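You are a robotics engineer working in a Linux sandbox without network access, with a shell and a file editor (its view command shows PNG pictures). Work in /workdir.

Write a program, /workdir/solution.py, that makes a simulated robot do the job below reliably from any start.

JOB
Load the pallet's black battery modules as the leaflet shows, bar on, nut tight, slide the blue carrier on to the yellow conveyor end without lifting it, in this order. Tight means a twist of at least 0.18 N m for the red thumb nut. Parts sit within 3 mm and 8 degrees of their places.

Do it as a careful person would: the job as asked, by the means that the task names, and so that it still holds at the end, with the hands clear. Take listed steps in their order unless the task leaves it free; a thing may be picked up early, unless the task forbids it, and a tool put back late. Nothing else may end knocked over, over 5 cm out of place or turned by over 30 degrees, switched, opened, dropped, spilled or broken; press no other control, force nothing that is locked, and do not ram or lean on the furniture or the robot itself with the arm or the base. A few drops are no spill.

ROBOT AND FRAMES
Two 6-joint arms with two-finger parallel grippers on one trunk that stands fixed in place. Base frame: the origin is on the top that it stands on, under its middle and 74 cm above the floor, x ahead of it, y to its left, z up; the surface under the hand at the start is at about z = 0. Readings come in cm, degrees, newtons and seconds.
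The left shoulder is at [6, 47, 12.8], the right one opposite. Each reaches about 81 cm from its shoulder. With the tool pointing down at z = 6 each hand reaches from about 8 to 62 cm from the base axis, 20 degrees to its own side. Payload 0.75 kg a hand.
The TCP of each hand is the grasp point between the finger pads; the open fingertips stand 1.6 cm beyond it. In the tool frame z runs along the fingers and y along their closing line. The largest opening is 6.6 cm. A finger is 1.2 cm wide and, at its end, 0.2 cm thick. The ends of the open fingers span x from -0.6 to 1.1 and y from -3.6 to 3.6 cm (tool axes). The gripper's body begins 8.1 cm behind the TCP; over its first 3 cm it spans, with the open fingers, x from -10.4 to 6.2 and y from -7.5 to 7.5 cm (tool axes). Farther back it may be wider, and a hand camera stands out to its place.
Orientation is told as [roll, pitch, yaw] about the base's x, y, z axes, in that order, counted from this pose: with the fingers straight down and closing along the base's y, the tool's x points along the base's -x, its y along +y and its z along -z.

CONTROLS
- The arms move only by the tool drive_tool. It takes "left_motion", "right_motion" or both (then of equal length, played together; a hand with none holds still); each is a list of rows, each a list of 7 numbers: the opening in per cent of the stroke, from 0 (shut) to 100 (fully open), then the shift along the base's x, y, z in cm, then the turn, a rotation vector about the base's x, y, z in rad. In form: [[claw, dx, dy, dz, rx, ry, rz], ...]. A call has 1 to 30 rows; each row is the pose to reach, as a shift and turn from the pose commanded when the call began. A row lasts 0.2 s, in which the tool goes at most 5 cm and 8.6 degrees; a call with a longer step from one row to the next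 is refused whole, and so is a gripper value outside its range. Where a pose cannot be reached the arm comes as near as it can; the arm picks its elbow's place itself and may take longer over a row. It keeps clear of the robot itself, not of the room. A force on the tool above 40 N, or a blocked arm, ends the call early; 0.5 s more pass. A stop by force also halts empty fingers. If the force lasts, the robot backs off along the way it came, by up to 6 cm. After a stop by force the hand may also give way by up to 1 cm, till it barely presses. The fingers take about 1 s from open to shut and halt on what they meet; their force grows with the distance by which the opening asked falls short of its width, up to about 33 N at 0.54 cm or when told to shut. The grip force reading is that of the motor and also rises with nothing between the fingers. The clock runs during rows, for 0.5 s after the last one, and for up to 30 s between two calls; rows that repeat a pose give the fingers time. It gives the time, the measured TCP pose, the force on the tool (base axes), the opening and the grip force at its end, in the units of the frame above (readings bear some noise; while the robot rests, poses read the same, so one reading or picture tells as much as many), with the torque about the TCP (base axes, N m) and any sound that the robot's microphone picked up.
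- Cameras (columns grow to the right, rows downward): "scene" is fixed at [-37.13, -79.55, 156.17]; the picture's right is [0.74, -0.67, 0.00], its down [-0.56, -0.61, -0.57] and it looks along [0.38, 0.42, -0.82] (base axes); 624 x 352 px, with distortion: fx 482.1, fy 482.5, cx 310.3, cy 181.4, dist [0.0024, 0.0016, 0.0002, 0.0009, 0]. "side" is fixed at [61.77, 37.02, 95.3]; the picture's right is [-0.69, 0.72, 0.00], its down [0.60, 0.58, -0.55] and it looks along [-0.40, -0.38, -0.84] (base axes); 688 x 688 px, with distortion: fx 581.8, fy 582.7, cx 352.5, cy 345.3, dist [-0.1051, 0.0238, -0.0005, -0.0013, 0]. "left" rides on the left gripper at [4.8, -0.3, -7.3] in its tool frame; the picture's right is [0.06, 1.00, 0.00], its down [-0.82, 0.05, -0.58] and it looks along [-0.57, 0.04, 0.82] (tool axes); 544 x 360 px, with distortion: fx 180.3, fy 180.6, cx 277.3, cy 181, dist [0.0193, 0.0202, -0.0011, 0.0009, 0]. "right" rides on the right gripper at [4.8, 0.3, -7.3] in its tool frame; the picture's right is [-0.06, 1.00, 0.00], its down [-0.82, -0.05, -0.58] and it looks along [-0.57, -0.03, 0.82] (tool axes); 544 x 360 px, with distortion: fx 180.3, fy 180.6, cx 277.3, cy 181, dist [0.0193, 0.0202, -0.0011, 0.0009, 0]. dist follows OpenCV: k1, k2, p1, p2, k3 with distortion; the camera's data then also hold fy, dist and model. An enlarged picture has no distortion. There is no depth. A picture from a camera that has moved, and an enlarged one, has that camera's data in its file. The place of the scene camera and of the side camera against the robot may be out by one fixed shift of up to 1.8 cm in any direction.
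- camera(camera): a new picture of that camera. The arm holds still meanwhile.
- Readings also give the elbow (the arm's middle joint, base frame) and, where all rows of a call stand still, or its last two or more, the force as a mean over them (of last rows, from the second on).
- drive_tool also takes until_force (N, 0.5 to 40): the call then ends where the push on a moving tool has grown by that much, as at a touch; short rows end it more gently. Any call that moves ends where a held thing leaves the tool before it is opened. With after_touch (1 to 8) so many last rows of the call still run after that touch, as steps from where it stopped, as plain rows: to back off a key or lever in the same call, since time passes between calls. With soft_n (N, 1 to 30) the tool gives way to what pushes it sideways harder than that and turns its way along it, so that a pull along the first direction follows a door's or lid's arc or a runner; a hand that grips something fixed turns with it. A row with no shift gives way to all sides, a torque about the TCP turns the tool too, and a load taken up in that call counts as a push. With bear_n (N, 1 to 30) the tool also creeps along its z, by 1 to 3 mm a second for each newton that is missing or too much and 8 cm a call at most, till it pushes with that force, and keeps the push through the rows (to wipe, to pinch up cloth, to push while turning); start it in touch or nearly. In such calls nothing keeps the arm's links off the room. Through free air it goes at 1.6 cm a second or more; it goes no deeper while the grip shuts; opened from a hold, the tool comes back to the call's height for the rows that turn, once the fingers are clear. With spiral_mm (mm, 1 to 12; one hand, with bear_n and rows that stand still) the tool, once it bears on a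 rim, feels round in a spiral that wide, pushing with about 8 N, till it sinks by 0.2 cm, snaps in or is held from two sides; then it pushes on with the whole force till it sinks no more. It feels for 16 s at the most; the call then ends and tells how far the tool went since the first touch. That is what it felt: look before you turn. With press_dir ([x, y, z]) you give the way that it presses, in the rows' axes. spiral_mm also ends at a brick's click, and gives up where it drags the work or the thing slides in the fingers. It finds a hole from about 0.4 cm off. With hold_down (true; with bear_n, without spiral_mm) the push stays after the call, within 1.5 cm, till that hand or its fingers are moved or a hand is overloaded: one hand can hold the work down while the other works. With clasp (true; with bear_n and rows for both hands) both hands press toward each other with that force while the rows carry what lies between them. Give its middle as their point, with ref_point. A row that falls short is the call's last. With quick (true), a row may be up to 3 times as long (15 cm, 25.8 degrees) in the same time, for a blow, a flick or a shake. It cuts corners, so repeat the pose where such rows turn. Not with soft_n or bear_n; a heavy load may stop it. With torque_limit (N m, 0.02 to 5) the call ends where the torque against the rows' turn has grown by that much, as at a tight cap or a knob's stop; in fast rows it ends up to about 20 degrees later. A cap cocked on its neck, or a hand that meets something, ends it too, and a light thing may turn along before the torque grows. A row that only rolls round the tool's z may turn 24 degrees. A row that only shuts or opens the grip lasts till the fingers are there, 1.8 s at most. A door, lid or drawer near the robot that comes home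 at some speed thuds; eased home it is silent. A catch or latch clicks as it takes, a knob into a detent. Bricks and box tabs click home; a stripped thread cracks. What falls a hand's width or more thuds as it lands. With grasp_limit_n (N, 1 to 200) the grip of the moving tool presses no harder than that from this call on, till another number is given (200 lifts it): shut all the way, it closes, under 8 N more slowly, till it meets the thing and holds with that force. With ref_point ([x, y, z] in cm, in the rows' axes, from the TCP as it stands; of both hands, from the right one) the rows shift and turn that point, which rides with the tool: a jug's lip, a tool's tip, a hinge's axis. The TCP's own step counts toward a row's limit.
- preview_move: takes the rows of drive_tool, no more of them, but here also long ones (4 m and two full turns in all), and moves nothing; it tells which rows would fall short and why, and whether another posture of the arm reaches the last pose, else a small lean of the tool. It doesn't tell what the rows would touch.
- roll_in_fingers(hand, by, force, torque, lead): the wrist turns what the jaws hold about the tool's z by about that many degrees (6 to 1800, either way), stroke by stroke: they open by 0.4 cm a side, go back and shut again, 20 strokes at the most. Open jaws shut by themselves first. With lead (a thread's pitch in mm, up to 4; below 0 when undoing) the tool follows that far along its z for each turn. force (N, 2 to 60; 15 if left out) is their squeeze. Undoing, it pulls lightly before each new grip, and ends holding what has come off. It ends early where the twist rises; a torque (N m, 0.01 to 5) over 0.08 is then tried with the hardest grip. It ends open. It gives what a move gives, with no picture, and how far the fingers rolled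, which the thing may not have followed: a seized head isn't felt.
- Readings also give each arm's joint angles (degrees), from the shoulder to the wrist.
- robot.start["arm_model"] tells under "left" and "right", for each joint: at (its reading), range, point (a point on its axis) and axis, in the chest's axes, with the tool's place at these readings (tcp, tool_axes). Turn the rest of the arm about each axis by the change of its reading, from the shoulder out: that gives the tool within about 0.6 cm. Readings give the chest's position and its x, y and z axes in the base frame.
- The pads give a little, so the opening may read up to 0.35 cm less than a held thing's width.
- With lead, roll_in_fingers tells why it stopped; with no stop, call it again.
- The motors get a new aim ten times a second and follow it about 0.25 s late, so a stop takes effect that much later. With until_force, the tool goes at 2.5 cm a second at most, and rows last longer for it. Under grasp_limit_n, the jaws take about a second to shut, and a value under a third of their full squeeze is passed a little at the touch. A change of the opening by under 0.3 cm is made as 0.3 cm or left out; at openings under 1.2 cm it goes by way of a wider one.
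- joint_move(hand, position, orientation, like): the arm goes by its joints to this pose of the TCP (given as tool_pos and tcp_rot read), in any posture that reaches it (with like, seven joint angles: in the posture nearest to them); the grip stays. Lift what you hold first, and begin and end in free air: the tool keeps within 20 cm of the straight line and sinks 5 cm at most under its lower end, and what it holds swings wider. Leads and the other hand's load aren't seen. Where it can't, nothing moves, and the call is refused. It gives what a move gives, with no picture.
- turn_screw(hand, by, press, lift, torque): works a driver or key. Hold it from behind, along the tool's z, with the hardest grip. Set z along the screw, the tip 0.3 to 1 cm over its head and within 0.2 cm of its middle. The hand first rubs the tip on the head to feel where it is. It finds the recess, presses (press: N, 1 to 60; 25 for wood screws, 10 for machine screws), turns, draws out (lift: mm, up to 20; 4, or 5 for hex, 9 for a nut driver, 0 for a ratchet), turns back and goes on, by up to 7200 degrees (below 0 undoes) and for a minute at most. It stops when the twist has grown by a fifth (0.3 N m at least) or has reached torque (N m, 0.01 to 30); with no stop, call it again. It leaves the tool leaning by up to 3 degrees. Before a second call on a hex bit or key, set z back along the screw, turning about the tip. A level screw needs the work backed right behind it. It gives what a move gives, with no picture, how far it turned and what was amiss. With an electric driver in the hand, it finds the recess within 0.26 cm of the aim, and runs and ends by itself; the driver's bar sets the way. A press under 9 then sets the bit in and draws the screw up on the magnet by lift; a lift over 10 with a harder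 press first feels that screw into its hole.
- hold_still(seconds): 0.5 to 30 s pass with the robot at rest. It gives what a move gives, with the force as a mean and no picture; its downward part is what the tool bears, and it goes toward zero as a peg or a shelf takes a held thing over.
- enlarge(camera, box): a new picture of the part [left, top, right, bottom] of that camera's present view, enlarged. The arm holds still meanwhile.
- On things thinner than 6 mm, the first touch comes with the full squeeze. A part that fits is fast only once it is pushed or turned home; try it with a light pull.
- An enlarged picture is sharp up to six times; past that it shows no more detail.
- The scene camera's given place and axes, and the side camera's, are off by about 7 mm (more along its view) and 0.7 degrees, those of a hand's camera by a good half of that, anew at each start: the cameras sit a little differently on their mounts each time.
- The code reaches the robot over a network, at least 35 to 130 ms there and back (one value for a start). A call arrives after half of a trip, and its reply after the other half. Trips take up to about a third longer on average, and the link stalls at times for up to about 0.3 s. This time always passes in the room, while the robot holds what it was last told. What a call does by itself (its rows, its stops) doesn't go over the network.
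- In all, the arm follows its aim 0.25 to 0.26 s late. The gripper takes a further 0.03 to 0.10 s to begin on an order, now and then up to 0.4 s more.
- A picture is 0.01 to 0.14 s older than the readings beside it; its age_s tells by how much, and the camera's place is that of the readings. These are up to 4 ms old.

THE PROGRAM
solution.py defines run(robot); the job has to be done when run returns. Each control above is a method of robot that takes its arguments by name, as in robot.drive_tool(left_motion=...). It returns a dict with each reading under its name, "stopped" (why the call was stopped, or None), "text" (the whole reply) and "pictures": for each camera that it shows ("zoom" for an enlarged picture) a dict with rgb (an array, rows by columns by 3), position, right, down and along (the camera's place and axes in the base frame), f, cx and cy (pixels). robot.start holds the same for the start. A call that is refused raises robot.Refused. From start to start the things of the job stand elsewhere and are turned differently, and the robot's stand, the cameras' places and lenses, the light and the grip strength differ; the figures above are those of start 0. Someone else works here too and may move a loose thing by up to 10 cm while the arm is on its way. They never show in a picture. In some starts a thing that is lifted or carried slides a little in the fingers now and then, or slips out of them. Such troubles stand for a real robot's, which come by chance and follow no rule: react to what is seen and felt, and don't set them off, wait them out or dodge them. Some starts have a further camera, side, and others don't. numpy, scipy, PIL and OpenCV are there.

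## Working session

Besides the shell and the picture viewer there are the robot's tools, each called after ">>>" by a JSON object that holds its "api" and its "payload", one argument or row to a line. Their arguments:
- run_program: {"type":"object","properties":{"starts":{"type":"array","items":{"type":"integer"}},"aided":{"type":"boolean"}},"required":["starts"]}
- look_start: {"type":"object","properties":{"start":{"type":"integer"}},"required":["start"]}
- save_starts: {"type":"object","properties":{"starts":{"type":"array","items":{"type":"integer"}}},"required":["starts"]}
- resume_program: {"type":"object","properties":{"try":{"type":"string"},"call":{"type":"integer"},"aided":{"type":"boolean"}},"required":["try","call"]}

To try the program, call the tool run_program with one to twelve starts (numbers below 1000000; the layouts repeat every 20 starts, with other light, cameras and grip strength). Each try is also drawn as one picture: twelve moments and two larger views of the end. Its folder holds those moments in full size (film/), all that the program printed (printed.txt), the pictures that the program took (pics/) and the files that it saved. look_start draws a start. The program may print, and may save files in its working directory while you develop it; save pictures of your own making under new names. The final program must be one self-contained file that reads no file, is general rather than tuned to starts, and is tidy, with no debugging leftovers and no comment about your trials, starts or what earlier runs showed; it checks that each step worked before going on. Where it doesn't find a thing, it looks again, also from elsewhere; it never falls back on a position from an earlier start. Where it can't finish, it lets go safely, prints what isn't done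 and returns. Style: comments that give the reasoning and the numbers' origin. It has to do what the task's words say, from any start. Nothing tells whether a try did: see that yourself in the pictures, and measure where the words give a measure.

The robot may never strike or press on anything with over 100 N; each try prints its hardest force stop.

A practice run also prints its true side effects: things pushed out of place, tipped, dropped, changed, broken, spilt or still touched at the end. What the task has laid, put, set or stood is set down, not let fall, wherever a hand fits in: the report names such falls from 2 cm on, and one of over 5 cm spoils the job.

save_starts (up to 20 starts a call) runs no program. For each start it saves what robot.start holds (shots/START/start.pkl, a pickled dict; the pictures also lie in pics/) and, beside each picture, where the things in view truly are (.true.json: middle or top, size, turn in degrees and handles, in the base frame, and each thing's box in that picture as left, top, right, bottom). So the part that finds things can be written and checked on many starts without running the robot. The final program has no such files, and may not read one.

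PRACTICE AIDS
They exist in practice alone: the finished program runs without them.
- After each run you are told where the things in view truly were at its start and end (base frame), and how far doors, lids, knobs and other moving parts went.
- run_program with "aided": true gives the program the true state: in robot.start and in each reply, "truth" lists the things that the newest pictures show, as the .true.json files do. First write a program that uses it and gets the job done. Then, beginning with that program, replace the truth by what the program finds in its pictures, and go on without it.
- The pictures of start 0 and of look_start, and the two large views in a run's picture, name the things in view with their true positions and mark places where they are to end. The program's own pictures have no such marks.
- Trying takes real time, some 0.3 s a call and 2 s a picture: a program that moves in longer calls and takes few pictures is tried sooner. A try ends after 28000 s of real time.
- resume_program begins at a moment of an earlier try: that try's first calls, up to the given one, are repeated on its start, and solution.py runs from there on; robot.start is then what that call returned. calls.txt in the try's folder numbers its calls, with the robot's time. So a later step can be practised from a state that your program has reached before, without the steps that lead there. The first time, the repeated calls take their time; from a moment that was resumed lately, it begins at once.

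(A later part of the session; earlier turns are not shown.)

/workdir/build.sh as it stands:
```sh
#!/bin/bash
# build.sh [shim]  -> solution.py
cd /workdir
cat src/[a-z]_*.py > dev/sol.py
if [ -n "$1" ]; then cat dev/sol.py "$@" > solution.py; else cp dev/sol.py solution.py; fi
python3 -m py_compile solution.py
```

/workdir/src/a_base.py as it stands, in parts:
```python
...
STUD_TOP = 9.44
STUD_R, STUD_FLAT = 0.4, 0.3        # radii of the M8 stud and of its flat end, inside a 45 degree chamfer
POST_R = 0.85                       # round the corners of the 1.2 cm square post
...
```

```bash
cd /workdir && cat src/d_parts.py src/e_cell.py
```

```text
# ---------------------------------------------------------------------------------------------
# The three kinds of part: how each looks and how it may be held

class Part:
    STANDING = spread(0.5, 0.2, 0.5, 5)     # how well a pose is known before the fit
    HELD = spread(0.5, 0.7, 6, 8)           # a part may have slid in the fingers
    turns, symmetry = (0,), (0,)            # yaws that tell it apart, and yaws that don't
    held_turns = (0,)
    least = 0.55                            # share of its edges that has to be seen

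    def __init__(self):
        self.opening = min(self.width + 0.9, STROKE)
        self.loose = []                     # poses of those that stand about, not yet fitted

    def spot(self, view, expected, reach, cov, turns=(0,), scales=(1,), top=2):
        """Poses of such parts within reach of the expected pose, the best first."""
        images, fits = self.images(view), []
        per_cm = np.clip(view.focus[0] / norm(view.eye(expected)), 4, min(24, 170 / reach))
        for start in scan(view, expected, self.sketch(), reach, per_cm, turns, scales, top, images):
            fit = track(view, start, cov, self.edges(view, start), widths=(8, 5, 3), images=images)
            if fit.share > 0.4:
                edges = self.edges(view, fit.pose)
                fit = track(view, fit.pose, cov, edges, widths=(3, 2, 2), images=images)
                if fit.share > 0.7 and fit.count > self.least * len(edges) and self.check(view, fit.pose):
                    fits.append(fit)
        return [self.turned(view, fit.pose) for fit in sorted(fits, key=lambda fit: -fit.count)]

    def images(self, view):
        return [view.grey]

    def check(self, view, pose):
        return True

    def turned(self, view, pose):
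        return pose

    def standing(self, view, pose):
        """The pose of a part that stands about; the fit's small tilt is only noise."""
        return levelled(pose)

    def grips(self, source):
        """(cost, the tool's pose in the part's frame), with the pads' middle on the part's axis."""
        for lean in self.leans:
            for yaw in self.yaws:
                axes = tool_axes(yaw, lean)
                for extra, depth in enumerate(self.depths):
                    depth = min(depth, source[2, 3] - 0.3)
                    yield 0.06 * lean + extra, frame(axes, -UP * depth - axes @ (self.pad, 0, TIP_Z))


class Module(Part):
    name = "module"
    width, height, radius, weight = 2 * MODULE_R, MODULE_H, MODULE_R, 2.8
    tops = (TRAY_TOP, MODULE_H)
    # 2.5 cm deep, the fingers' wedge still fits between two modules of a row.
    leans, yaws, depths, pad = (0, 6, 12, 18), range(-180, 180, 6), (2.5,), PAD_X

    def images(self, view):
        """The lid is bluer than the glossy lip round it, and where it glares itself, brighter."""
        return [view.bluish, view.grey]

    def sketch(self):
        return circle(UP * LID_Z, LID_R - 0.02, 40, -1)

    def edges(self, view, pose):
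        """The lid's outline; seen at a slant, the lip cuts off some of its near side."""
        edges = circle(UP * LID_Z, LID_R, 72, -1)
        sight = view.eye(pose) - edges[:, :3]
        slant = -(edges[:, 6:9] * sight).sum(1) / abs(sight[:, 2])
        edges[:, :3] += edges[:, 6:9] * np.clip(slant * (LIP_Z - LID_Z) - (LIP_R - LID_R), 0, 0.3)[:, None]
        return edges

    def check(self, view, pose):
        """A pocket far below has the size of a lid, but no black lip round it."""
        lip = at(pose, circle(UP * 0, 2.05, 24, 1)[:, :3])
        return is_blue(*sample(view.rgb, view.pix(lip)).T).mean() < 0.5

    def turned(self, view, pose):
        """The pose turned by less than a quarter turn, so that y runs along the lid's rib."""
        angles = np.arange(-90, 90, 1.0)
        strip = np.stack(np.broadcast_arrays(np.linspace(-0.3, 0.3, 25)[:, None],
                                             np.linspace(-1.35, 1.35, 40), LID_Z + 0.04), axis=-1)
        pixels = view.pix(at(pose, np.array([strip @ about_z(angle).T for angle in angles])))
        # Averaged along the rib's own direction, its two edges stay sharpest.
        score = sum((np.diff(sample(image, pixels).mean(axis=2), axis=1) ** 2).sum(axis=1)
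                    for image in self.images(view))
        score = cv2.GaussianBlur(np.tile(score, 3)[None], (0, 0), 1.5)[0, len(angles):-len(angles)]
        return pose @ frame(about_z(angles[np.argmax(score)]))

    def standing(self, view, pose):
        """The rib has two ends, which the label tells apart; else keep to what was known."""
        known = [old for old in self.loose if apart(old, pose) < 1.2]
        ends = [levelled(pose) @ frame(about_z(turn)) for turn in (0, 180)]
        return max(ends, key=lambda end: self.label_vote(view, end)
                   + 1.2 * np.sign(end[:3, 0] @ (known[0] if known else np.eye(4))[:3, 0]))

    def label_vote(self, view, pose):
        """Above 0 where the label is seen at its place, below 0 where that place is seen bare."""
        angles = np.radians(np.arange(-40, 41, 8))
        out = np.c_[-np.cos(angles), np.sin(angles), 0 * angles]
        sight = view.eye(pose) - MODULE_R * out
        facing = (unit(sight * [1, 1, 0]) * out).sum(axis=1) > 0.3
        points = at(pose, MODULE_R * out[:, None] - UP * np.array([1.8, 3.9, 4.4, 4.9])[:, None])
        grey = sample(view.grey, view.pix(points))
        bright = np.median(grey[:, 1:], axis=1) > 1.6 * grey[:, 0]
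        # Only from steeply above is it sure that no neighbour hides the label.
        steep = norm(sight[:, :2], axis=1) * 4.4 / (sight[:, 2] + 4.4) < 1.8
        return np.where(bright, 1, -1 * steep)[facing & view.shows(points).all(axis=1)].sum()


class Bar(Part):
    name = "bar"
    width, height, radius, weight = BAR_W, BAR_T, BAR_L / 2, 2.8
    tops = (REST_Z + BAR_T, BAR_T)
    turns, symmetry, least = range(-90, 90, 3), (0, 180), 0.22
    held_turns = range(-6, 7, 3)
    # Held at its middle, where it balances and where the fingertips fit between the modules.
    leans, yaws, depths, pad = (0, 6, 12, 18), (-90, 90), (1.3, 0.85), PAD_X
    HOLE = rectangle(BAR_HOLE / 2, BAR_HOLE / 2, 0, (12, 12), 1)

    def sketch(self):
        return np.vstack([rectangle(BAR_W / 2, BAR_L / 2, 0, (8, 24), -1), self.HOLE[::2]])

    def edges(self, view, pose):
        return np.vstack([rectangle(BAR_W / 2, BAR_L / 2, 0, (10, 50), -1), self.HOLE])

    def check(self, view, pose):
        """Only the hole tells where along the bar the picture is."""
        still = spread(0.01, 0.01, 0.01, 0.01)
        return track(view, pose, still, self.HOLE, widths=(2.5,)).count > 0.5 * len(self.HOLE)


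class Nut(Part):
    name = "nut"
    width, height, radius, weight = 2 * NUT_R - 0.05, NUT_H, NUT_R, 0.2
    tops = (REST_Z + NUT_H, NUT_H)
    symmetry = range(-180, 180, 60)
    # Held on the tool's own axis, about which the wrist will turn it, and clear of its underside.
    leans, yaws, depths, pad = (0,), range(-180, 180, 10), (NUT_H - 0.35,), 0.0

    def images(self, view):
        return [view.green]     # parts brass from red best

    def sketch(self):
        return np.vstack([circle(UP * 0, BRASS_R, 48, -1), circle(UP * 0, BORE_R, 24, 1)])

    def edges(self, view, pose):
        return self.sketch()

    def check(self, view, pose):
        ring = sample(view.rgb, view.pix(at(pose, circle(UP * 0, 1.05, 24, 1)[:, :3])))
        return is_red(*ring.T).mean() > 0.5


# ---------------------------------------------------------------------------------------------
# The work cell: what stands where, and how the hands get about in it

class Cell:
    FREE_Z = RIM_Z + STUD_TOP + TIP_Z + 2.0     # at this height an empty hand clears everything
    # Places from which a hand looks at the carrier to calibrate itself: cm back toward the
    # shoulder, cm aside, height, lean, roll and twist. They differ in every joint.
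    STANCES = [(6, 0, 29, 12, 0, 0), (2, 6, 22, 4, -10, 40), (20, 0, 23, 28, 0, 0),
               (3, -6, 23, 16, 12, -25), (0, 0, 22, 0, 0, 10), (10, 5, 27, 20, -12, 25),
               (8, -4, 25, 10, 6, -10)]

    def __init__(self, robot):
        self.robot = robot
        self.arms = self.left, self.right = Arm(robot, "left"), Arm(robot, "right")
        self.carrier = None
        self.module, self.bar, self.nut = Module(), Bar(), Nut()
        self.loaded = []        # numbers of the filled pockets

    def seat(self, pocket, carrier=None):
        return (self.carrier if carrier is None else carrier) @ frame(place=(*POCKETS[pocket], SEAT_Z))

    def cylinders(self):
        """All that stands up from the bench, as (pose of the top, radius, length)."""
        modules = self.module.loose + [self.seat(pocket) for pocket in self.loaded]
        post = (raised(self.carrier, STUD_TOP), POST_R, STUD_TOP + POCKET_DEPTH)
        return [post] + [(module, MODULE_R, MODULE_H) for module in modules]

    def pillars(self, but):
        """What a hand has to keep clear of, as (x, y, radius, top), but for the thing at a pose."""
        rails = [(*at(self.carrier, (x, y, 0))[:2], 1.0, RAIL_Z)
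                 for x in (-RAIL_IN, RAIL_IN) for y in np.arange(-48, 16, 1.5)]
        return np.array(rails + [(0, 0, MAST_R, 10)] + [
            (*top[:2, 3], radius, top[2, 3]) for top, radius, _ in self.cylinders() if apart(top, but) > 1.5])

    def park(self, arm):
        """Fold an arm up in front of its own shoulder, out of the other's way."""
        home = frame(DOWN, arm.points[1] * [1, 1, 0] + (19, -6 * arm.sign, 27))
        if apart(arm.pose, home) > 3:
            self.travel(arm, home, self.FREE_Z)

    def travel(self, arm, goal, height):
        """Straight up to the height, across, and straight down to the goal."""
        if arm.unsure:
            arm.move(raised(arm.pose, max(height - arm.pose[2, 3], 0)))
            arm.renew_command()
        path = [raised(pose, height - pose[2, 3]) for pose in (arm.pose, goal) if pose[2, 3] < height - 0.3]
        arm.move(*path, goal)

    def go(self, arm, goal, height=FREE_Z):
        self.park(self.right if arm is self.left else self.left)
        self.travel(arm, goal, height)

    def nearer(self, pose):
        """Both arms, the one nearer to a pose first."""
        return sorted(self.arms, key=lambda arm: norm(pose[:3, 3] - arm.points[1]))

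    def look_down(self, arm, middle, reach):
        """A picture from above of a strip along a pose's y, `reach` to either side of it.

        The fingers leave a band free that is centred 11 degrees ahead of the camera's foot.
        """
        yaw = arm.sign * ((arm.sign * heading(middle) + 127) % 180 - 127)
        ahead = about_z(yaw)[:, 0] * (4.8 - np.tan(np.radians(11)) * (37.3 - middle[2, 3]))
        self.go(arm, arm.drawn_in(frame(tool_axes(yaw), middle[:3, 3] * [1, 1, 0] + ahead + 30 * UP)))
        return arm.look(at(middle, rectangle(7, reach, 0, (2, 2), 1)[:, :3]), widest=400)

    def stance(self, arm, point, back, aside, height, lean=0, roll=0, twist=0):
        """A pose from which the hand's camera faces a point, or None."""
        out = unit((point - arm.points[1]) * [1, 1, 0])
        place = point * [1, 1, 0] - back * out + aside * arm.sign * np.cross(out, UP) + height * UP
        yaw = np.degrees(np.arctan2(out[1], out[0])) - arm.sign * twist
        yaw = arm.sign * np.clip(arm.sign * yaw, -120, 45)
        axes = about_z(yaw) @ rot([np.radians(-roll * arm.sign), 0, 0]) @ tool_axes(0, lean)
        return arm.drawn_in(frame(axes, place))

    def overviews(self, arm, bearings):
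        """Whole pictures of the bench: from high up by a hand, then by the fixed cameras."""
        for bearing in bearings:
            point = arm.points[1] + about_z(-arm.sign * bearing)[:, 0] * 32
            self.go(arm, self.stance(arm, point, 0, 0, 32, 15))
            yield arm.look()
        self.park(arm)
        for name in ("side", "scene"):
            if name in self.robot.start["pictures"]:
                picture = self.robot.camera(camera=name)["pictures"][name]
                yield View(picture, told_pose(picture))

    def patches(self, arm, bearings, colour, height, least):
        """Poses of the patches of a colour that have at least that area, from view after view."""
        for view in self.overviews(arm, bearings):
            for area, outline in blobs(view, (35, 0, height), 70, colour)[:3]:
                pose = long_axis_pose(outline, height)
                if area > least and any(norm(pose[:2, 3] - a.points[1, :2]) < 62 for a in self.arms):
                    yield pose

    def sight_carrier(self, arm, guess, stance, reach):
        """Fit the carrier's rims as an uncalibrated arm sees them; None if they aren't there."""
        pose = self.stance(arm, guess[:3, 3], *stance)
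        if pose is None:
            return None
        self.go(arm, pose)
        view = arm.look(at(guess, rectangle(*PLATE, 0, (3, 5), 1)[:, :3]), margin=10 + 3 * reach)
        # Up to 6 degrees of error in the camera's aim make the carrier look 12 % nearer or farther.
        starts = scan(view, guess, rim_edges(20), reach, 8, range(-9, 10, 3),
                      np.linspace(0.88, 1.12, 7), top=4)
        fit = best_of(track(view, start, spread(2, 2, 5, 5), rim_edges(40), widths=(6, 5, 4, 3, 3, 2, 2, 1.5))
                      for start in starts)
        if fit.share < 0.5 or fit.count < 180:
            return None
        return arm, arm.q, inv(view.pose) @ fit.pose, fit.weight

    def sight_fingers(self, arm):
        """The tool's pose in the camera's frame, from the fingertips; None if they don't show."""
        edges = finger_edges(arm.width)
        view = arm.look(at(arm.pose, edges[:, :3]), past_fingers=False)
        fit = track(view, arm.pose, spread(0.4, 0.4, 0.7, 0.7), edges,
                    widths=(30, 20, 12, 8, 5, 3, 2, 2))
        return inv(view.pose) @ fit.pose if fit.share > 0.6 else None

    def get_ready(self):
        """Find the carrier, and calibrate both arms on it."""
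        for arm in self.arms:
            self.park(arm)
        for patch in self.patches(self.left, (65, 85, 40), is_blue, RIM_Z - 1, 60):
            guess = frame(place=(*patch[:2, 3], RIM_Z))     # the conveyor runs across the bench
            first = self.nearer(guess)[0]
            sight = self.sight_carrier(first, guess, self.STANCES[0], 9)
            if sight:
                break
        else:
            raise Trouble("the carrier isn't to be seen")
        sights, fingers = [sight], {}
        self.carrier, _ = calibrate([first], sights, fingers, guess)
        for arm in sorted(self.arms, key=lambda arm: arm is not first):
            for stance in self.STANCES[arm is first:]:
                known = [sight for sight in sights if sight[0] is arm]
                if len(known) >= 5 and arm in fingers:
                    break
                sight = self.sight_carrier(arm, self.carrier, stance, 3 if known else 6)
                if sight:
                    sights.append(sight)
                    if arm not in fingers and (seen := self.sight_fingers(arm)) is not None:
                        fingers[arm] = seen
                    self.carrier, misfit = calibrate(self.arms, sights, fingers, self.carrier)
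            if sum(sight[0] is arm for sight in sights) < 3:
                raise Trouble(f"the {arm.side} hand's camera doesn't make out the carrier")
        print(f"Calibrated on {len(sights)} pictures, with a misfit of {misfit:.1f} sigma.")

    def see_carrier(self, view, hiding=()):
        """The carrier's pose as this view has it, or None. It may have rolled along the conveyor."""
        cov = spread(0.3, 0.15, 0.3, 0.5)
        edges = unhidden(view, self.carrier, rim_edges(60), self.cylinders() + list(hiding))
        edges = edges[view.shows(at(self.carrier, edges[:, :3]))]
        if len(edges) < 30:
            return None
        starts = [self.carrier] + scan(view, self.carrier, edges, 2.5, 12, top=2)
        fit = best_of(track(view, start, cov, edges, widths=(4, 3, 2, 2, 1.5)) for start in starts)
        if fit.share < 0.5 or fit.count < 25:
            return None
        self.carrier = frame(about_z(heading(fit.pose)), (*fit.pose[:2, 3], RIM_Z))
        return fit.pose

    def see_stud(self, view):
        """Correct the carrier's place by the end of its stud; False if that isn't near its place."""
        edges = np.vstack([circle(UP * 0, STUD_FLAT, 32, 1), circle(UP * (STUD_FLAT - STUD_R), STUD_R, 32, 1)])
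        images = [view.grey, -view.grey]        # bright steel may glare or look dull
        starts = scan(view, raised(self.carrier, STUD_TOP), edges, 0.7, 45, images=images)
        fit = best_of(track(view, start, spread(0.1, 0.02, 0.1, 0.1), edges, widths=(3, 2, 1.5), images=images)
                      for start in starts)
        if fit.count < 0.6 * len(edges):
            return False
        self.carrier = frame(self.carrier[:3, :3], (*fit.pose[:2, 3], RIM_Z))
        return True

    def see_load(self, arm):
        """Find the loaded carrier anew from above, by the pattern of its lids; gives the picture."""
        lids = np.vstack([circle((*POCKETS[pocket], SEAT_Z + LID_Z), LID_R, 32, -1) for pocket in self.loaded])
        for along in (0, -10, 10):
            middle = self.carrier @ frame(place=(0, along, SEAT_Z))
            view = self.look_down(arm, middle, 14)
            images = self.module.images(view)
            starts = scan(view, raised(middle, -SEAT_Z), lids, 11, 9, images=images)
            fit = best_of(track(view, start, spread(0.5, 0.3, 0.3, 1), lids, widths=(4, 3, 2, 2), images=images)
                          for start in starts)
            if fit.count > 0.5 * len(lids):
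                self.carrier = frame(self.carrier[:3, :3], (*fit.pose[:2, 3], RIM_Z))
                return view
        raise Trouble("the loaded carrier isn't to be seen")
```

```bash
cd /workdir && cat src/f_handler.py src/g_job.py
```

```text
# ---------------------------------------------------------------------------------------------
# Finding, taking and carrying a part

class Handler(Cell):
    HOVER = 1.5             # a carried part waits this far above its place for the last look

    def note(self, part, view, middle, reach, tops):
        """Bring the list of loose parts up to date with what a view shows round a pose."""
        seen = []
        taken = [self.seat(pocket) for pocket in self.loaded] if part is self.module else []
        for top in tops:
            plane = frame(place=(*middle[:2, 3], top))
            for pose in part.spot(view, plane, reach, part.STANDING, part.turns, top=12):
                if all(apart(pose, other) > 3 for other in seen + taken):
                    seen.append(part.standing(view, pose))
        if part is self.module:
            part.loose = seen + [old for old in part.loose if all(apart(old, new) > 4 for new in seen)]
        elif seen:
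            part.loose = seen[:1]
        return seen

    def hints(self, part):
        """Poses where a whole picture suggests such a part."""
        if part is self.module:
            yield from self.patches(self.left, (35, 0, 70), is_brown, 5, 80)
        elif part is self.nut:
            yield from self.patches(self.right, (15, 50, -15), is_red, part.tops[0], 2.5)
        else:
            plane = frame(place=(35, -20, part.tops[0]))
            for view in self.overviews(self.right, (30, 60, 0)):
                yield from scan(view, plane, part.sketch(), 32, 4, part.turns, top=2)

    def missing(self, part):
        return (len(POCKETS) - len(self.loaded) if part is self.module else 1) - len(part.loose)

    def look_for(self, part, place, steps):
        """Look down at a place, and at these steps from it, until no part is missing."""
        for step in steps:
            middle = frame(place[:3, :3], (*at(place, (*step, 0))[:2], part.tops[0]))
            arm = self.nearer(middle)[0]
            if part is self.module:
                self.note(part, self.look_down(arm, middle, 15), middle, 17, part.tops)
            else:
                self.note(part, self.look_down(arm, middle, 9), middle, 9, part.tops)
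            if self.missing(part) <= 0:
                break

    def survey(self, part):
        for place in self.hints(part):
            self.look_for(part, place, [(0, 0), (-5, 0), (5, 0)] if part is self.module else [(0, 0)])
            if part.loose:
                return
        raise Trouble(f"no {part.name} is to be seen")

    def search(self, part, place):
        """Look round the place where a part went missing: it may have been moved, or have rolled."""
        ring = [(0, 0), (-11, 0), (11, 0), (0, -15), (0, 15)]
        self.look_for(part, frame(place=place[:3, 3]), ring)

    def carry_height(self, part, source, target):
        """Height for a part's top at which it clears all that stands near its way."""
        way = np.linspace(source[:2, 3], target[:2, 3], 60)
        tops = [top for x, y, radius, top in self.pillars(source)
                if norm(way - (x, y), axis=1).min() < radius + part.radius + 1.5]
        if part is not self.module:     # the fingers' tips hang nearly as low as these flat parts
            tops.append(RIM_Z + STUD_TOP)
        return max(tops + [RIM_Z]) + 1.8 + part.height

    def room(self, part, tool, pillars):
        near = pillars[norm(pillars[:, :2] - tool[:2, 3], axis=1) < 20]
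        return clearance(at(tool, gripper_points(part.opening)), near) if len(near) else 9.0

    def plan(self, arm, part, source, target):
        """The grip with most room at both ends and the target's turn for it; None if out of reach."""
        pillars, height = self.pillars(source), self.carry_height(part, source, target)
        options = []
        for cost, grip in part.grips(source):
            for turned in (target @ frame(about_z(turn)) for turn in part.symmetry):
                ends = [source @ grip, turned @ grip]
                if all(arm.may_reach(end) for end in ends):
                    room = min(self.room(part, end, pillars) for end in ends)
                    twist = sum(abs(heading(end) + 40 * arm.sign) for end in ends)
                    if room > 0.2:
                        options.append((cost + 3 * max(0.9 - room, 0) + 0.002 * twist, grip, turned))
        for _, grip, turned in sorted(options, key=lambda option: option[0]):
            if all(arm.reaches(raised(end, up) @ grip) for end in (turned, source)
                   for up in (height - end[2, 3], 0)):
                return grip, turned
        return None

    def bench_place(self, part):
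        """A free spot that both arms reach, between the mast and the conveyor."""
        x = min((MAST_R + self.carrier[0, 3] - RAIL_X) / 2 + 2, 15)
        spots = [frame(place=(x, y, part.height)) for y in (-3, -5, -1, -7, 1, 3)]
        return max(spots, key=lambda spot: min([apart(spot, other) for other in self.module.loose] + [13]))

    def take(self, arm, part, source, grip):
        """Look at a part from just above, and grasp it; False if it stands otherwise than planned."""
        depth = -at(grip, (0, 0, TIP_Z))[2]
        arm.opening = part.opening
        self.go(arm, raised(source @ grip, depth + 2.2))
        view = arm.look(at(source, circle(UP * 0, 8 if part is self.module else 4, 12, 1)[:, :3]), margin=0)
        seen = self.note(part, view, source, 11 if part is self.module else 3, [source[2, 3]])
        part.loose = [other for other in part.loose if other is not source]
        seen = [pose for pose in seen if apart(source, pose) < 1.2]
        if not seen:
            if self.missing(part) > 0:
                raise Mishap("it is no longer where it was")
            return False
        found = min((seen[0] @ frame(about_z(turn)) for turn in part.symmetry),
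                    key=lambda pose: norm(gap(source, pose)[3:]))
        if part is self.nut:
            found = frame(source[:3, :3], found[:3, 3])
        tool = found @ grip
        if norm(gap(source, found)[3:]) > np.radians(8) or self.room(part, tool, self.pillars(found)) < 0.1:
            return False
        part.loose = [other for other in part.loose if other is not seen[0]]
        arm.move(raised(tool, depth + 0.7), tool, speed=2.5)
        arm.settle(tool, within=0.2 if part is self.module else 0.1)
        in_hand = inv(arm.pose) @ found
        arm.grip(part.width - SQUEEZE)
        if not arm.holds(part.width):
            raise Mishap("the fingers missed it")
        arm.held, arm.in_hand = part, in_hand
        return True

    def see_held(self, arm, points=np.zeros((0, 3))):
        """A picture of the held part and of these points; brings arm.in_hand up to date.

        Between two pads a part slides along them, or swings about their closing line.
        """
        part, expected = arm.held, arm.pose @ arm.in_hand
        ring = circle(UP * 0, part.width / 2 + 0.6, 8, 1)[:, :3]
        view = arm.look(np.vstack([at(expected, ring), points]))
        for swing in (0, 15, -15):
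            guess = arm.pose @ frame(rot([0, np.radians(swing), 0])) @ arm.in_hand
            seen = part.spot(view, guess, 2, part.HELD, part.held_turns, np.linspace(0.8, 1.1, 7))
            if seen:
                arm.in_hand = inv(arm.pose) @ seen[0]
                break
        return view

    def carry(self, arm, goal, points=np.zeros((0, 3))):
        """Carry the held part over everything in between to above a pose, and look at it there."""
        source = arm.pose @ arm.in_hand
        height = self.carry_height(arm.held, source, goal)
        above = arm.holding(raised(goal, height - goal[2, 3]))
        self.go(arm, above, above[2, 3])
        return self.see_held(arm, points)

    def let_go(self, arm):
        """Ease the push first, or the hand would spring on when the fingers open."""
        part = arm.held
        arm.move(arm.pose, pressing=True)
        arm.grip(part.opening)
        arm.move(raised(arm.pose, part.depths[0] + 1.5), speed=2.5)

    def set_down(self, arm, spot):
        """Stand the held part on the bench."""
        part = arm.held
        self.carry(arm, spot)
        arm.move(arm.holding(raised(spot, self.HOVER)))
        arm.press(arm.holding(spot), 5)
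        spot = levelled(arm.pose @ arm.in_hand)
        self.let_go(arm)
        part.loose.append(spot)

    def put_aside(self, arm):
        """Free a hand of its part, turned as it is."""
        turn = levelled(arm.pose @ arm.in_hand)[:3, :3]
        self.set_down(arm, frame(turn, self.bench_place(arm.held)[:3, 3]))

    def fetch(self, part, target, fit):
        """Bring a part to its place and have fit(arm, target) put it in.

        One arm takes it all the way if it can; else it changes hands on the bench.
        """
        for _ in range(12):
            if not part.loose:
                self.survey(part)
            source = min(part.loose, key=lambda pose: (pose[2, 3] > part.height + 2, apart(pose, target)))
            near, far = self.nearer(target)
            bench = self.bench_place(part)
            for arm, goal in (near, target), (far, target), (far, bench), (near, bench):
                if plan := self.plan(arm, part, source, goal):
                    break
            else:
                raise Trouble(f"a {part.name} stands where no hand can take it")
            try:
                if self.take(arm, part, source, plan[0]):
                    (fit if goal is target else self.set_down)(arm, plan[1])
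                    if goal is target:
                        return
            except Mishap as mishap:
                print(f"The {part.name}: {mishap}.")
                if arm.held:
                    self.put_aside(arm)
                else:
                    arm.grip(part.opening)
                    self.search(part, arm.pose)
        raise Trouble(f"the {part.name} couldn't be brought to its place")


# ---------------------------------------------------------------------------------------------
# The job

class Job(Handler):
    TWIST = 0.26            # N m: well over the 0.18 asked for, and under the 0.33 at which the pads slip
    STROKE_END = 150        # degrees: the wrist turns from minus this to plus this, of its 175

    def insert_module(self, arm, seat, pocket):
        """Aim the module's foot at the pocket, both seen in one picture, and press it home."""
        self.carry(arm, seat)
        for _ in range(3):
            tool = arm.holding(seat)
            if not arm.may_reach(tool) or self.room(self.module, tool, self.pillars(seat)) < 0:
                raise Mishap("it sits askew in the fingers")
            arm.move(arm.holding(raised(seat, POCKET_DEPTH + self.HOVER)), speed=3)
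            view = self.see_held(arm, at(seat, circle(-UP * SEAT_Z, 7, 8, 1)[:, :3]))
            seat = self.seat(pocket, self.see_carrier(view, [(arm.pose @ arm.in_hand, MODULE_R, MODULE_H)]))
            arm.settle(arm.holding(raised(seat, POCKET_DEPTH + 0.6)), at(arm.in_hand, -UP * MODULE_H), 0.12)
            arm.press(arm.holding(seat), 7)
            self.see_held(arm)
            # On the rim it would stand 1.4 cm or more too high.
            if abs((arm.pose @ arm.in_hand)[2, 3] - seat[2, 3]) < 0.5:
                self.let_go(arm)
                self.loaded.append(pocket)
                return
        raise Mishap("it won't go into its pocket")

    def load_modules(self):
        """Fill the pockets, then look at all of them; what is amiss is taken and put in again."""
        part = self.module
        for _ in range(3):
            for pocket in range(len(POCKETS)):
                if pocket not in self.loaded:
                    self.fetch(part, self.seat(pocket), lambda arm, seat: self.insert_module(arm, seat, pocket))
            view = self.see_load(self.nearer(self.carrier)[0])
            part.loose = []
            for pocket in range(len(POCKETS)):
                seat = self.seat(pocket)
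                seen = part.spot(view, seat, 1.5, part.STANDING)
                if not seen or norm(gap(seat, seen[0])[:3]) > 0.6 or abs(heading(inv(seat) @ seen[0])) > 6:
                    self.loaded.remove(pocket)
                    part.loose += [levelled(pose) for pose in seen[:1]]
                    if not seen:
                        self.search(part, seat)
            if len(self.loaded) == len(POCKETS):
                return
        raise Trouble("the modules don't all sit as the leaflet shows")

    def aim_at_stud(self, arm, place, aside):
        """Hold the part beside the stud, so that one picture has both; gives the place, corrected."""
        on_carrier = inv(self.carrier) @ place
        for again in (False, True):
            if again:
                self.see_load(arm)
            place = self.carrier @ on_carrier
            view = self.carry(arm, frame(place=aside) @ place, at(self.carrier, circle(UP * STUD_TOP, 1.3, 8, 1)[:, :3]))
            if self.see_stud(view):
                break
        return self.carrier @ on_carrier

    def lay_bar(self, arm, place):
        """The hole clears the stud by 2.5 mm a side; then the post's chamfer leads it home."""
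        ahead = about_z(heading(arm.holding(place)))[:, 0]
        over = STUD_TOP - SEAT_Z
        for force in (9, 13, 17):
            place = self.aim_at_stud(arm, place, 2.5 * ahead + (-4.6, 0, 0))
            arm.move(arm.holding(raised(place, over + self.HOVER)), speed=2)
            arm.settle(arm.holding(raised(place, over + 0.7)), arm.in_hand[:3, 3], 0.12)
            arm.press(arm.holding(place), force)
            self.see_held(arm)
            # On the chamfer it would lie 0.65 cm or more too high.
            if abs((arm.pose @ arm.in_hand)[2, 3] - place[2, 3]) < 0.35:
                self.let_go(arm)
                return
        raise Mishap("it won't go over the post")

    def fit_bar(self):
        self.fetch(self.bar, raised(self.carrier, SEAT_Z + BAR_T), self.lay_bar)

    def start_nut(self, arm, place):
        """Slip the nut over the stud as far as its thread; it stays there by itself."""
        ahead = about_z(heading(arm.holding(place)))[:, 0]
        for force in (6, 8, 10):
            place = self.aim_at_stud(arm, place, 1.8 * ahead)
            arm.move(arm.holding(raised(place, 0.8)), speed=1.5)
            arm.settle(arm.holding(raised(place, 0.45)), at(arm.in_hand, -UP * NUT_H), 0.05)
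            arm.press(arm.holding(raised(place, -NUT_FREE)), force)
            self.see_held(arm)
            nut = arm.pose @ arm.in_hand
            if nut[2, 3] < place[2, 3] - NUT_FREE / 2 and apart(nut, place) < 0.4:
                arm.move(arm.pose, pressing=True)
                arm.grip(self.nut.opening)
                self.tighten(arm, nut)
                return
        raise Mishap("it won't go over the stud")

    def see_nut(self, arm, nut):
        view = arm.look(at(nut, circle(UP * 0, 2.4, 8, 1)[:, :3]))
        seen = self.nut.spot(view, levelled(nut), 1.2, self.nut.STANDING, scales=(0.92, 1, 1.08))
        if not seen:
            raise Mishap("it isn't on the stud")
        return levelled(seen[0])

    def tighten(self, arm, nut):
        """Run the nut down by strokes of the wrist, each centred anew, and pull it tight."""
        part, friction = self.nut, []
        seated = RIM_Z + SEAT_Z + BAR_T + NUT_H

        def twist():
            return arm.reply[arm.side + "_torque"][2]

        for _ in range(14):                 # its 8 mm of M8 thread take 8 strokes
            arm.roll(-self.STROKE_END - arm.wrist)
            nut = self.see_nut(arm, nut)
            tool = frame(tool_axes(heading(arm.pose)), nut[:3, 3] + UP * (TIP_Z - part.depths[0]))
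            arm.settle(tool, within=0.1)
            arm.grip(part.width - SQUEEZE)
            best = 0
            if arm.roll(self.STROKE_END - arm.wrist, torque_limit=0.12):
                friction.append(twist())
            else:
                # Seated, its twist grows by 0.005 N m a degree. Two readings halve the noise.
                readings = [0]
                while best < self.TWIST and len(readings) < 14 and arm.wrist < 168:
                    arm.roll(5)
                    readings.append(twist() - np.median(friction + [0.05]))
                    best = max(best, np.mean(readings[-2:]))
                    if readings[-1] < best - 0.1:
                        break               # the pads have slipped over a lobe
                arm.roll(-3)                # unwind the wrist, which has bent by that much
            arm.grip(part.opening)
            if best > self.TWIST - 0.04:
                nut = self.see_nut(arm, nut)
                if nut[2, 3] < seated + 0.35:
                    print(f"The nut is down on the bar, and tight with {best:.2f} N m.")
                    arm.move(raised(arm.pose, 4), speed=2.5)
                    arm.roll(-arm.wrist)
                    return
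                break
        arm.move(raised(arm.pose, 4), speed=2.5)
        arm.roll(-arm.wrist)
        raise Trouble("the nut doesn't come tight on the bar")

    def fit_nut(self):
        self.fetch(self.nut, raised(self.carrier, STUD_TOP + NUT_H), self.start_nut)

    def find_end(self, arm):
        """The carrier's place between the yellow rails, looked for down the conveyor."""
        for along in (-2.5, -1.7, -3.3):
            middle = self.carrier @ frame(place=(0, along * PLATE[1], 0))
            view = self.look_down(arm, middle, 22)
            images, edges = [view.yellowish], end_edges()
            fit = best_of(track(view, start, spread(0.5, 0.2, 0.3, 1), edges, widths=(4, 3, 2), images=images)
                          for start in scan(view, middle, edges, 10, 8, images=images))
            stop = track(view, fit.pose, spread(0.01, 0.01, 0.01, 0.01), edges[-48:], widths=(2.5,), images=images)
            if fit.count > 0.5 * len(edges) and stop.count > 20:
                return frame(self.carrier[:3, :3], (*fit.pose[:2, 3], RIM_Z))
        raise Trouble("the yellow end isn't to be seen")

    def send_off(self):
        """Hold the carrier by its bar and walk it up to the stop, at the height where it stands."""
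        arm = self.right
        end = self.find_end(arm)
        # Across the bar between the two leading pairs of modules, the fingertips just above them.
        grip = frame(tool_axes(90), (0, (POCKETS[0][1] + POCKETS[1][1]) / 2, SEAT_Z + 0.15 + TIP_Z))
        for _ in range(4):
            self.see_load(arm)
            if abs(at(inv(end), self.carrier[:3, 3])[1]) < 0.25:
                print("The carrier stands on the yellow end, against the stop.")
                return
            tool, arm.opening = self.carrier @ grip, STROKE
            self.go(arm, raised(tool, 2))
            arm.move(tool, speed=1.5)
            arm.settle(tool, within=0.15)
            arm.grip(BAR_W - SQUEEZE)
            if arm.holds(BAR_W):
                in_hand = inv(arm.pose) @ self.carrier
                # 5 cm a second; the last cm at half that, and 0.6 cm of the soft joints' give more.
                for short, speed in (1.0, 1.0), (-0.6, 0.4):
                    arm.move(end @ frame(place=(0, short, -0.2)) @ inv(in_hand), speed=speed, pressing=True)
                self.carrier = frame(end[:3, :3], (*(arm.pose @ in_hand)[:2, 3], RIM_Z))
            arm.grip(STROKE)
            arm.move(raised(arm.pose, 3), speed=1.5)
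        raise Trouble("the carrier doesn't stay at the stop")

    def withdraw(self):
        """Set down what a hand still holds, and take both hands clear."""
        for arm in self.arms:
            if arm.held:
                self.put_aside(arm)
        for arm in self.arms:
            arm.grip(max(arm.opening, min(arm.width + 0.9, STROKE)))
            self.park(arm)


def run(robot):
    job = Job(robot)
    steps = [("finding the carrier", job.get_ready), ("loading the modules", job.load_modules),
             ("putting the bar on", job.fit_bar), ("tightening the nut", job.fit_nut),
             ("sliding the carrier", job.send_off)]
    for number, (_, step) in enumerate(steps):
        try:
            step()
        except (Trouble, Mishap, robot.Refused) as trouble:
            print(f"Stopped: {trouble}. Not done: {', '.join(name for name, _ in steps[number:])}.")
            break
    try:
        job.withdraw()
    except (Mishap, robot.Refused) as trouble:
        print(f"The hands couldn't be taken clear: {trouble}.")
```

```bash
cd /workdir && cat dev/shim.py dev/rp.py dev/mkresume.py && ls runs | tail -20 && cat tools_summary.py
```

```text
# ======================= DEV SHIM =======================
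import pickle, traceback, functools
np.set_printoptions(precision=2, suppress=True, linewidth=200)
LOG, CALLS, TRUTH, VIEWS = [], [], [], []
def say(*a): LOG.append(f"[{len(CALLS):3d}] " + " ".join(str(x) for x in a))
def P(p): return "None" if p is None else f"{p[:3,3]} h{heading(p):.1f} t{tilt(p):.1f}"
def true(name, near):
    c = [t for t in TRUTH if name in t["name"]]
    if not c: return ""
    t = min(c, key=lambda t: norm(np.array(t["centre"]) - near))
    return f"| err {near - np.array(t['centre'])} trueyaw {t['yaw']+90:.0f} tilt {t['tilt']}"
class Rec:
    def __init__(s, robot):
        s.r, s.start, s.Refused = robot, robot.start, robot.Refused
    def __getattr__(s, name):
        def call(**k):
            try: rep = getattr(s.r, name)(**k)
            except s.Refused as e:
                CALLS.append((name, k, str(e))); say("REFUSED", name, e); raise
            CALLS.append((name, k, dict(rep)))
            th = rep.get("truth")
            if th is not None and rep.get("pictures"): TRUTH[:] = th
            if rep.get("stopped"): say("STOPPED", name, rep["stopped"])
            txt = rep.get("text", "")
            for ln in txt.split("\n"):
                if False and not ln.startswith(("left_", "right_", "chest", "truth", "t:")) or "sound" in ln.lower() or "heard" in ln.lower(): say("   text:", ln[:300])
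            return rep
        return call
def wrap(cls, name, fmt):
    if not hasattr(cls, name): return
    f = getattr(cls, name)
    @functools.wraps(f)
    def g(s, *a, **k):
        FITS.clear()
        r = f(s, *a, **k)
        try:
            m = fmt(s, r, *a, **k)
            if m: say(name, m)
        except Exception as e: say(name, "fmt error", repr(e))
        return r
    setattr(cls, name, g)
FITS = []
_track = track
def track(view, expected, cov, edges, *a, **k):
    f = _track(view, expected, cov, edges, *a, **k); FITS.append(f); VIEWS.append((len(CALLS), view, f, edges)); return f
def FS(): return " ".join(f"{f.count}/{f.share:.2f}" for f in FITS[:8])
def mv(s, r, *w, **k):
    e = gap(w[-1], s.pose)
    return f"{s.side[0]} t={s.reply['t']:.0f} to {P(w[-1])} err {e[:3]} {np.degrees(norm(e[3:])):.1f}deg F{np.array(s.reply[s.side+'_ft_force'])} w{s.width}"
wrap(Arm, "move", mv)
wrap(Arm, "roll", lambda s, r, d, **k: f"{d:.0f} t={s.reply['t']:.0f} wrist {s.wrist:.0f} F{np.array(s.reply[s.side+'_ft_force'])} T{s.reply[s.side+'_torque'][2]} w{s.width}")
wrap(Arm, "renew_command", lambda s, r: f"{s.side[0]} unsure {s.unsure} slack {np.degrees(s.slack)}")
wrap(Arm, "grip", lambda s, r, o, **k: f"{s.side[0]} {o:.1f} -> {s.width} f{s.reply[s.side+'_finger_force']}")
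wrap(Cell, "sight_carrier", lambda s, r, arm, *a: FS() + " " + (P(arm.pose @ arm.mount @ r[2]) if r else "None"))
wrap(Cell, "sight_fingers", lambda s, r, arm: FS() + (f" {gap(np.eye(4), arm.told_mount @ r)}" if r is not None else " None"))
wrap(Cell, "get_ready", lambda s, r: P(s.carrier) + true("carrier", s.carrier[:3,3] + (0,0,3.3)) + "".join(f"\n   {np.degrees(a.offset)} {gap(a.told_mount, a.mount)[:3]} {np.degrees(gap(a.told_mount, a.mount)[3:])}" for a in s.arms))
wrap(Cell, "see_carrier", lambda s, r, *a, **k: FS() + " " + P(r) + (true("carrier", r[:3,3] + (0,0,3.3)) if r is not None else ""))
NAMES = {"module": "module", "bar": "hold-down bar", "nut": "nut"}
def tr(part, m): return true(NAMES[part.name], at(m, (0, 0, -part.height / 2)))
wrap(Handler, "note", lambda s, r, part, *a, **k: part.name + " " + FS() + "".join("\n        " + P(m) + tr(part, m) for m in r))
_sh = Handler.see_held
def see_held(s, arm, *a, **k):
    ih = arm.in_hand; FITS.clear()
    v = _sh(s, arm, *a, **k)
    g = gap(ih, arm.in_hand); p = arm.pose @ arm.in_hand
    say("see_held", arm.held.name, FS(), "None" if ih is arm.in_hand else P(p) + f" inhand {arm.in_hand[:3,3]} d{g[:3]} {np.degrees(g[3:]).round(1)}", tr(arm.held, p))
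    return v
Handler.see_held = see_held
wrap(Cell, "see_stud", lambda s, r, *a, **k: FS() + f" {r} " + P(s.carrier) + true("carrier", s.carrier[:3,3] + (0,0,3.3)))
wrap(Cell, "see_load", lambda s, r, *a, **k: FS() + " " + P(s.carrier) + true("carrier", s.carrier[:3,3] + (0,0,3.3)))
wrap(Job, "see_nut", lambda s, r, *a, **k: FS() + " " + P(r) + tr(s.nut, r))
wrap(Job, "find_end", lambda s, r, *a, **k: FS() + " " + P(r))
_print = print
def print(*a): say("PRINT", *a); _print(*a)
_run = run
def run(robot, save=True):
    try: _run(Rec(robot))
    except Exception: say(traceback.format_exc()); print(traceback.format_exc()[-900:])
    if save:
        open("log.txt", "w").write("\n".join(LOG) + "\n")
        pickle.dump((dict(robot.start), CALLS), open("calls.pkl", "wb"))
"""Replay a recorded run through the current code (with the shim). from rp import *"""
import pickle,sys,glob,types,cv2,numpy as np
sys.path.insert(0,'/workdir/dev')
from plot import grid
class End(BaseException): pass
def calls(run): return pickle.load(open(glob.glob(f'/workdir/runs/{run}*/calls.pkl')[0],'rb'))
def load(own=None):
    m=types.ModuleType('s')
    src=open(glob.glob(f'/workdir/runs/{own}*/solution.py')[0]).read() if own else open('/workdir/dev/sol.py').read()+open('/workdir/dev/shim.py').read()
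    exec(compile(src,'sol','exec'),m.__dict__);return m
def replay(run,stop=10**9,own=False,m=None):
    start,C=calls(run);m=m or load(run if own else None)
    class Refused(Exception): pass
    class Fake:
        def __init__(s): s.start,s.Refused,s.k=start,Refused,0
        def __getattr__(s,name):
            def call(**k):
                if s.k>=min(len(C),stop): raise End
                n,_,rep=C[s.k]
                if n!=name: print('diverged at',s.k,n,name); raise End
                s.k+=1
                if isinstance(rep,str): raise Refused(rep)
                return rep
            return call
    J=m.Job.__init__
    def init(s,*a): m.JOB=s;J(s,*a)
    m.Job.__init__=init
    try: m.run(Fake(),save=False)
    except End: pass
    return m
def pic(C,n):
    return np.asarray(list(C[n-1][2]['pictures'].values())[0]['rgb'])
def draw(m,v,pose,E,gamma=.7,col=(255,0,0),im=None):
    if im is None: im=(255*(v.rgb/255)**gamma*(0.7+0.3*v.free[...,None])).astype(np.uint8).copy()
    if pose is not None:
        for p in v.pix(m.at(pose,E[:,:3])): cv2.circle(im,(int(p[0]*16),int(p[1]*16)),10,col,-1,cv2.LINE_AA,4)
    return im
def show(m,ns,cols=3,gamma=.7,k=0):
    ims=[]
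    for n in ns:
        V=[x for x in m.VIEWS if x[0]==n];im=None
        groups={}
        for _,v,f,E in V: groups.setdefault(round(float(np.abs(E[:,:2]).max())),[]).append((v,f,E))
        for g,col in zip(groups.values(),[(255,0,0),(0,255,0),(255,255,0),(255,0,255)]*3):
            v,f,E=max(g,key=lambda x:x[1].count);im=draw(m,v,f.pose,E,gamma,col,im)
        cv2.putText(im,str(n),(5,20),0,.6,(255,255,0),2);ims.append(im)
    grid(ims,cols,rgb=True)
"""mkresume.py run step|call [next]: dev/state.py lets solution.py go on from the start of Job.<step> (or own call number) in that run."""
import sys,copy,base64,zlib; sys.path.insert(0,'/workdir/dev')
from rp import *
run,step=sys.argv[1:3]
m=load(run); snap={}
def plain(o,skip): return {k:copy.deepcopy(v) for k,v in vars(o).items() if k not in skip}
def take(s):
    snap.update(call=len(m.CALLS),arms=[plain(a,('robot','whole','reply')) for a in s.arms],
        job=plain(s,('robot','arms','left','right','module','bar','nut')),loose=[p.loose for p in (s.module,s.bar,s.nut)])
if step.isdigit():
    replay(run,m=m,stop=int(step)); take(m.JOB); step=sys.argv[3]
else:
    def g(s,*a): take(s); raise End
    setattr(m.Job,step,g); replay(run,m=m)
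if hasattr(m,'SNAP'): snap['start']=m.SNAP['start']; snap['call']+=m.SNAP['call']
else:
    st=calls(run)[0]
    snap['start']={k:v for k,v in st.items() if k not in('pictures','truth','text')}
    snap['start']['pictures']={n:{k:(v if k!='rgb' else np.asarray(v).shape) for k,v in p.items()} for n,p in st['pictures'].items()}
blob=base64.b64encode(zlib.compress(pickle.dumps(snap))).decode()
open('/workdir/dev/state.py','w').write(f'''

import base64, zlib
SNAP = pickle.loads(zlib.decompress(base64.b64decode({blob!r})))
_init = Job.__init__
def init(s, robot):
    now = robot.start
    st = dict(SNAP["start"]); st["pictures"] = {{n: dict(p, rgb=np.zeros(p["rgb"])) for n, p in st["pictures"].items()}}
    robot.start = st
    _init(s, robot)
    for arm, d in zip(s.arms, SNAP["arms"]):
        vars(arm).update(d)
        if "t" in now: arm.reply = now
    vars(s).update(SNAP["job"])
    for p, l in zip((s.module, s.bar, s.nut), SNAP["loose"]): p.loose = l
Job.__init__ = init
for name in ("get_ready", "load_modules", "fit_bar", "fit_nut", "send_off"):
    if name == {step!r}: break
    setattr(Job, name, lambda s: None)
''')
print('resume at call',snap['call'])
002_start1
003_start9
004_start9
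005_start3
005_start9
006_start29
007_start3
008_start26
008_start31
009_start26
010_start26
import json,pickle,glob,sys
for i in range(20):
    s=pickle.load(open(f'shots/{i}/start.pkl','rb'))
    th={}
    for f in glob.glob(f'shots/{i}/pics/*.true.json'):
        for t in json.load(open(f))['things']:
            th[(t['name'],tuple(t['centre']))]=t
    print('==',i,list(s['pictures']),s['left_tool_pos'],s['right_tool_pos'],s['chest position'], s['arm_model']['left']['point'][1],s['arm_model']['right']['point'][1], s['pictures']['scene']['position'], s['pictures'].get('side',{}).get('position'))
    mods=[]
    for (n,c),t in sorted(th.items()):
        if 'module' in n: mods.append((c[0],c[1],t['size'][0],t['foot_top_z']))
        elif 'roller' in n: pass
        else: print('   ',n,c,t.get('size'),t.get('yaw'),t.get('foot_top_z'))
    print('    mods',[(m[0],m[1]) for m in mods],set((m[2],tuple(m[3])) for m in mods))
    print('    rollers',[c for (n,c) in sorted(th) if 'roller' in n])
```

```bash
cd /workdir && sed -i 's/STUD_R, STUD_FLAT = 0.4, 0.3        # radii of the M8 stud and of its flat end, inside a 45 degree chamfer/STUD_R, STUD_FLAT = 0.39, 0.29      # radii of the M8 stud and of its flat end, inside a 45 degree chamfer/' src/a_base.py && sed -i 's/if fit.count < 0.6 \* len(edges):\n            return False/X/; s/if fit.count < 0.6 \* len(edges):/if fit.count < 0.45 * len(edges):/' src/e_cell.py && grep -n "0.45 \* len" src/e_cell.py && ./build.sh dev/shim.py
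```

```text
170:        if fit.count < 0.45 * len(edges):
```

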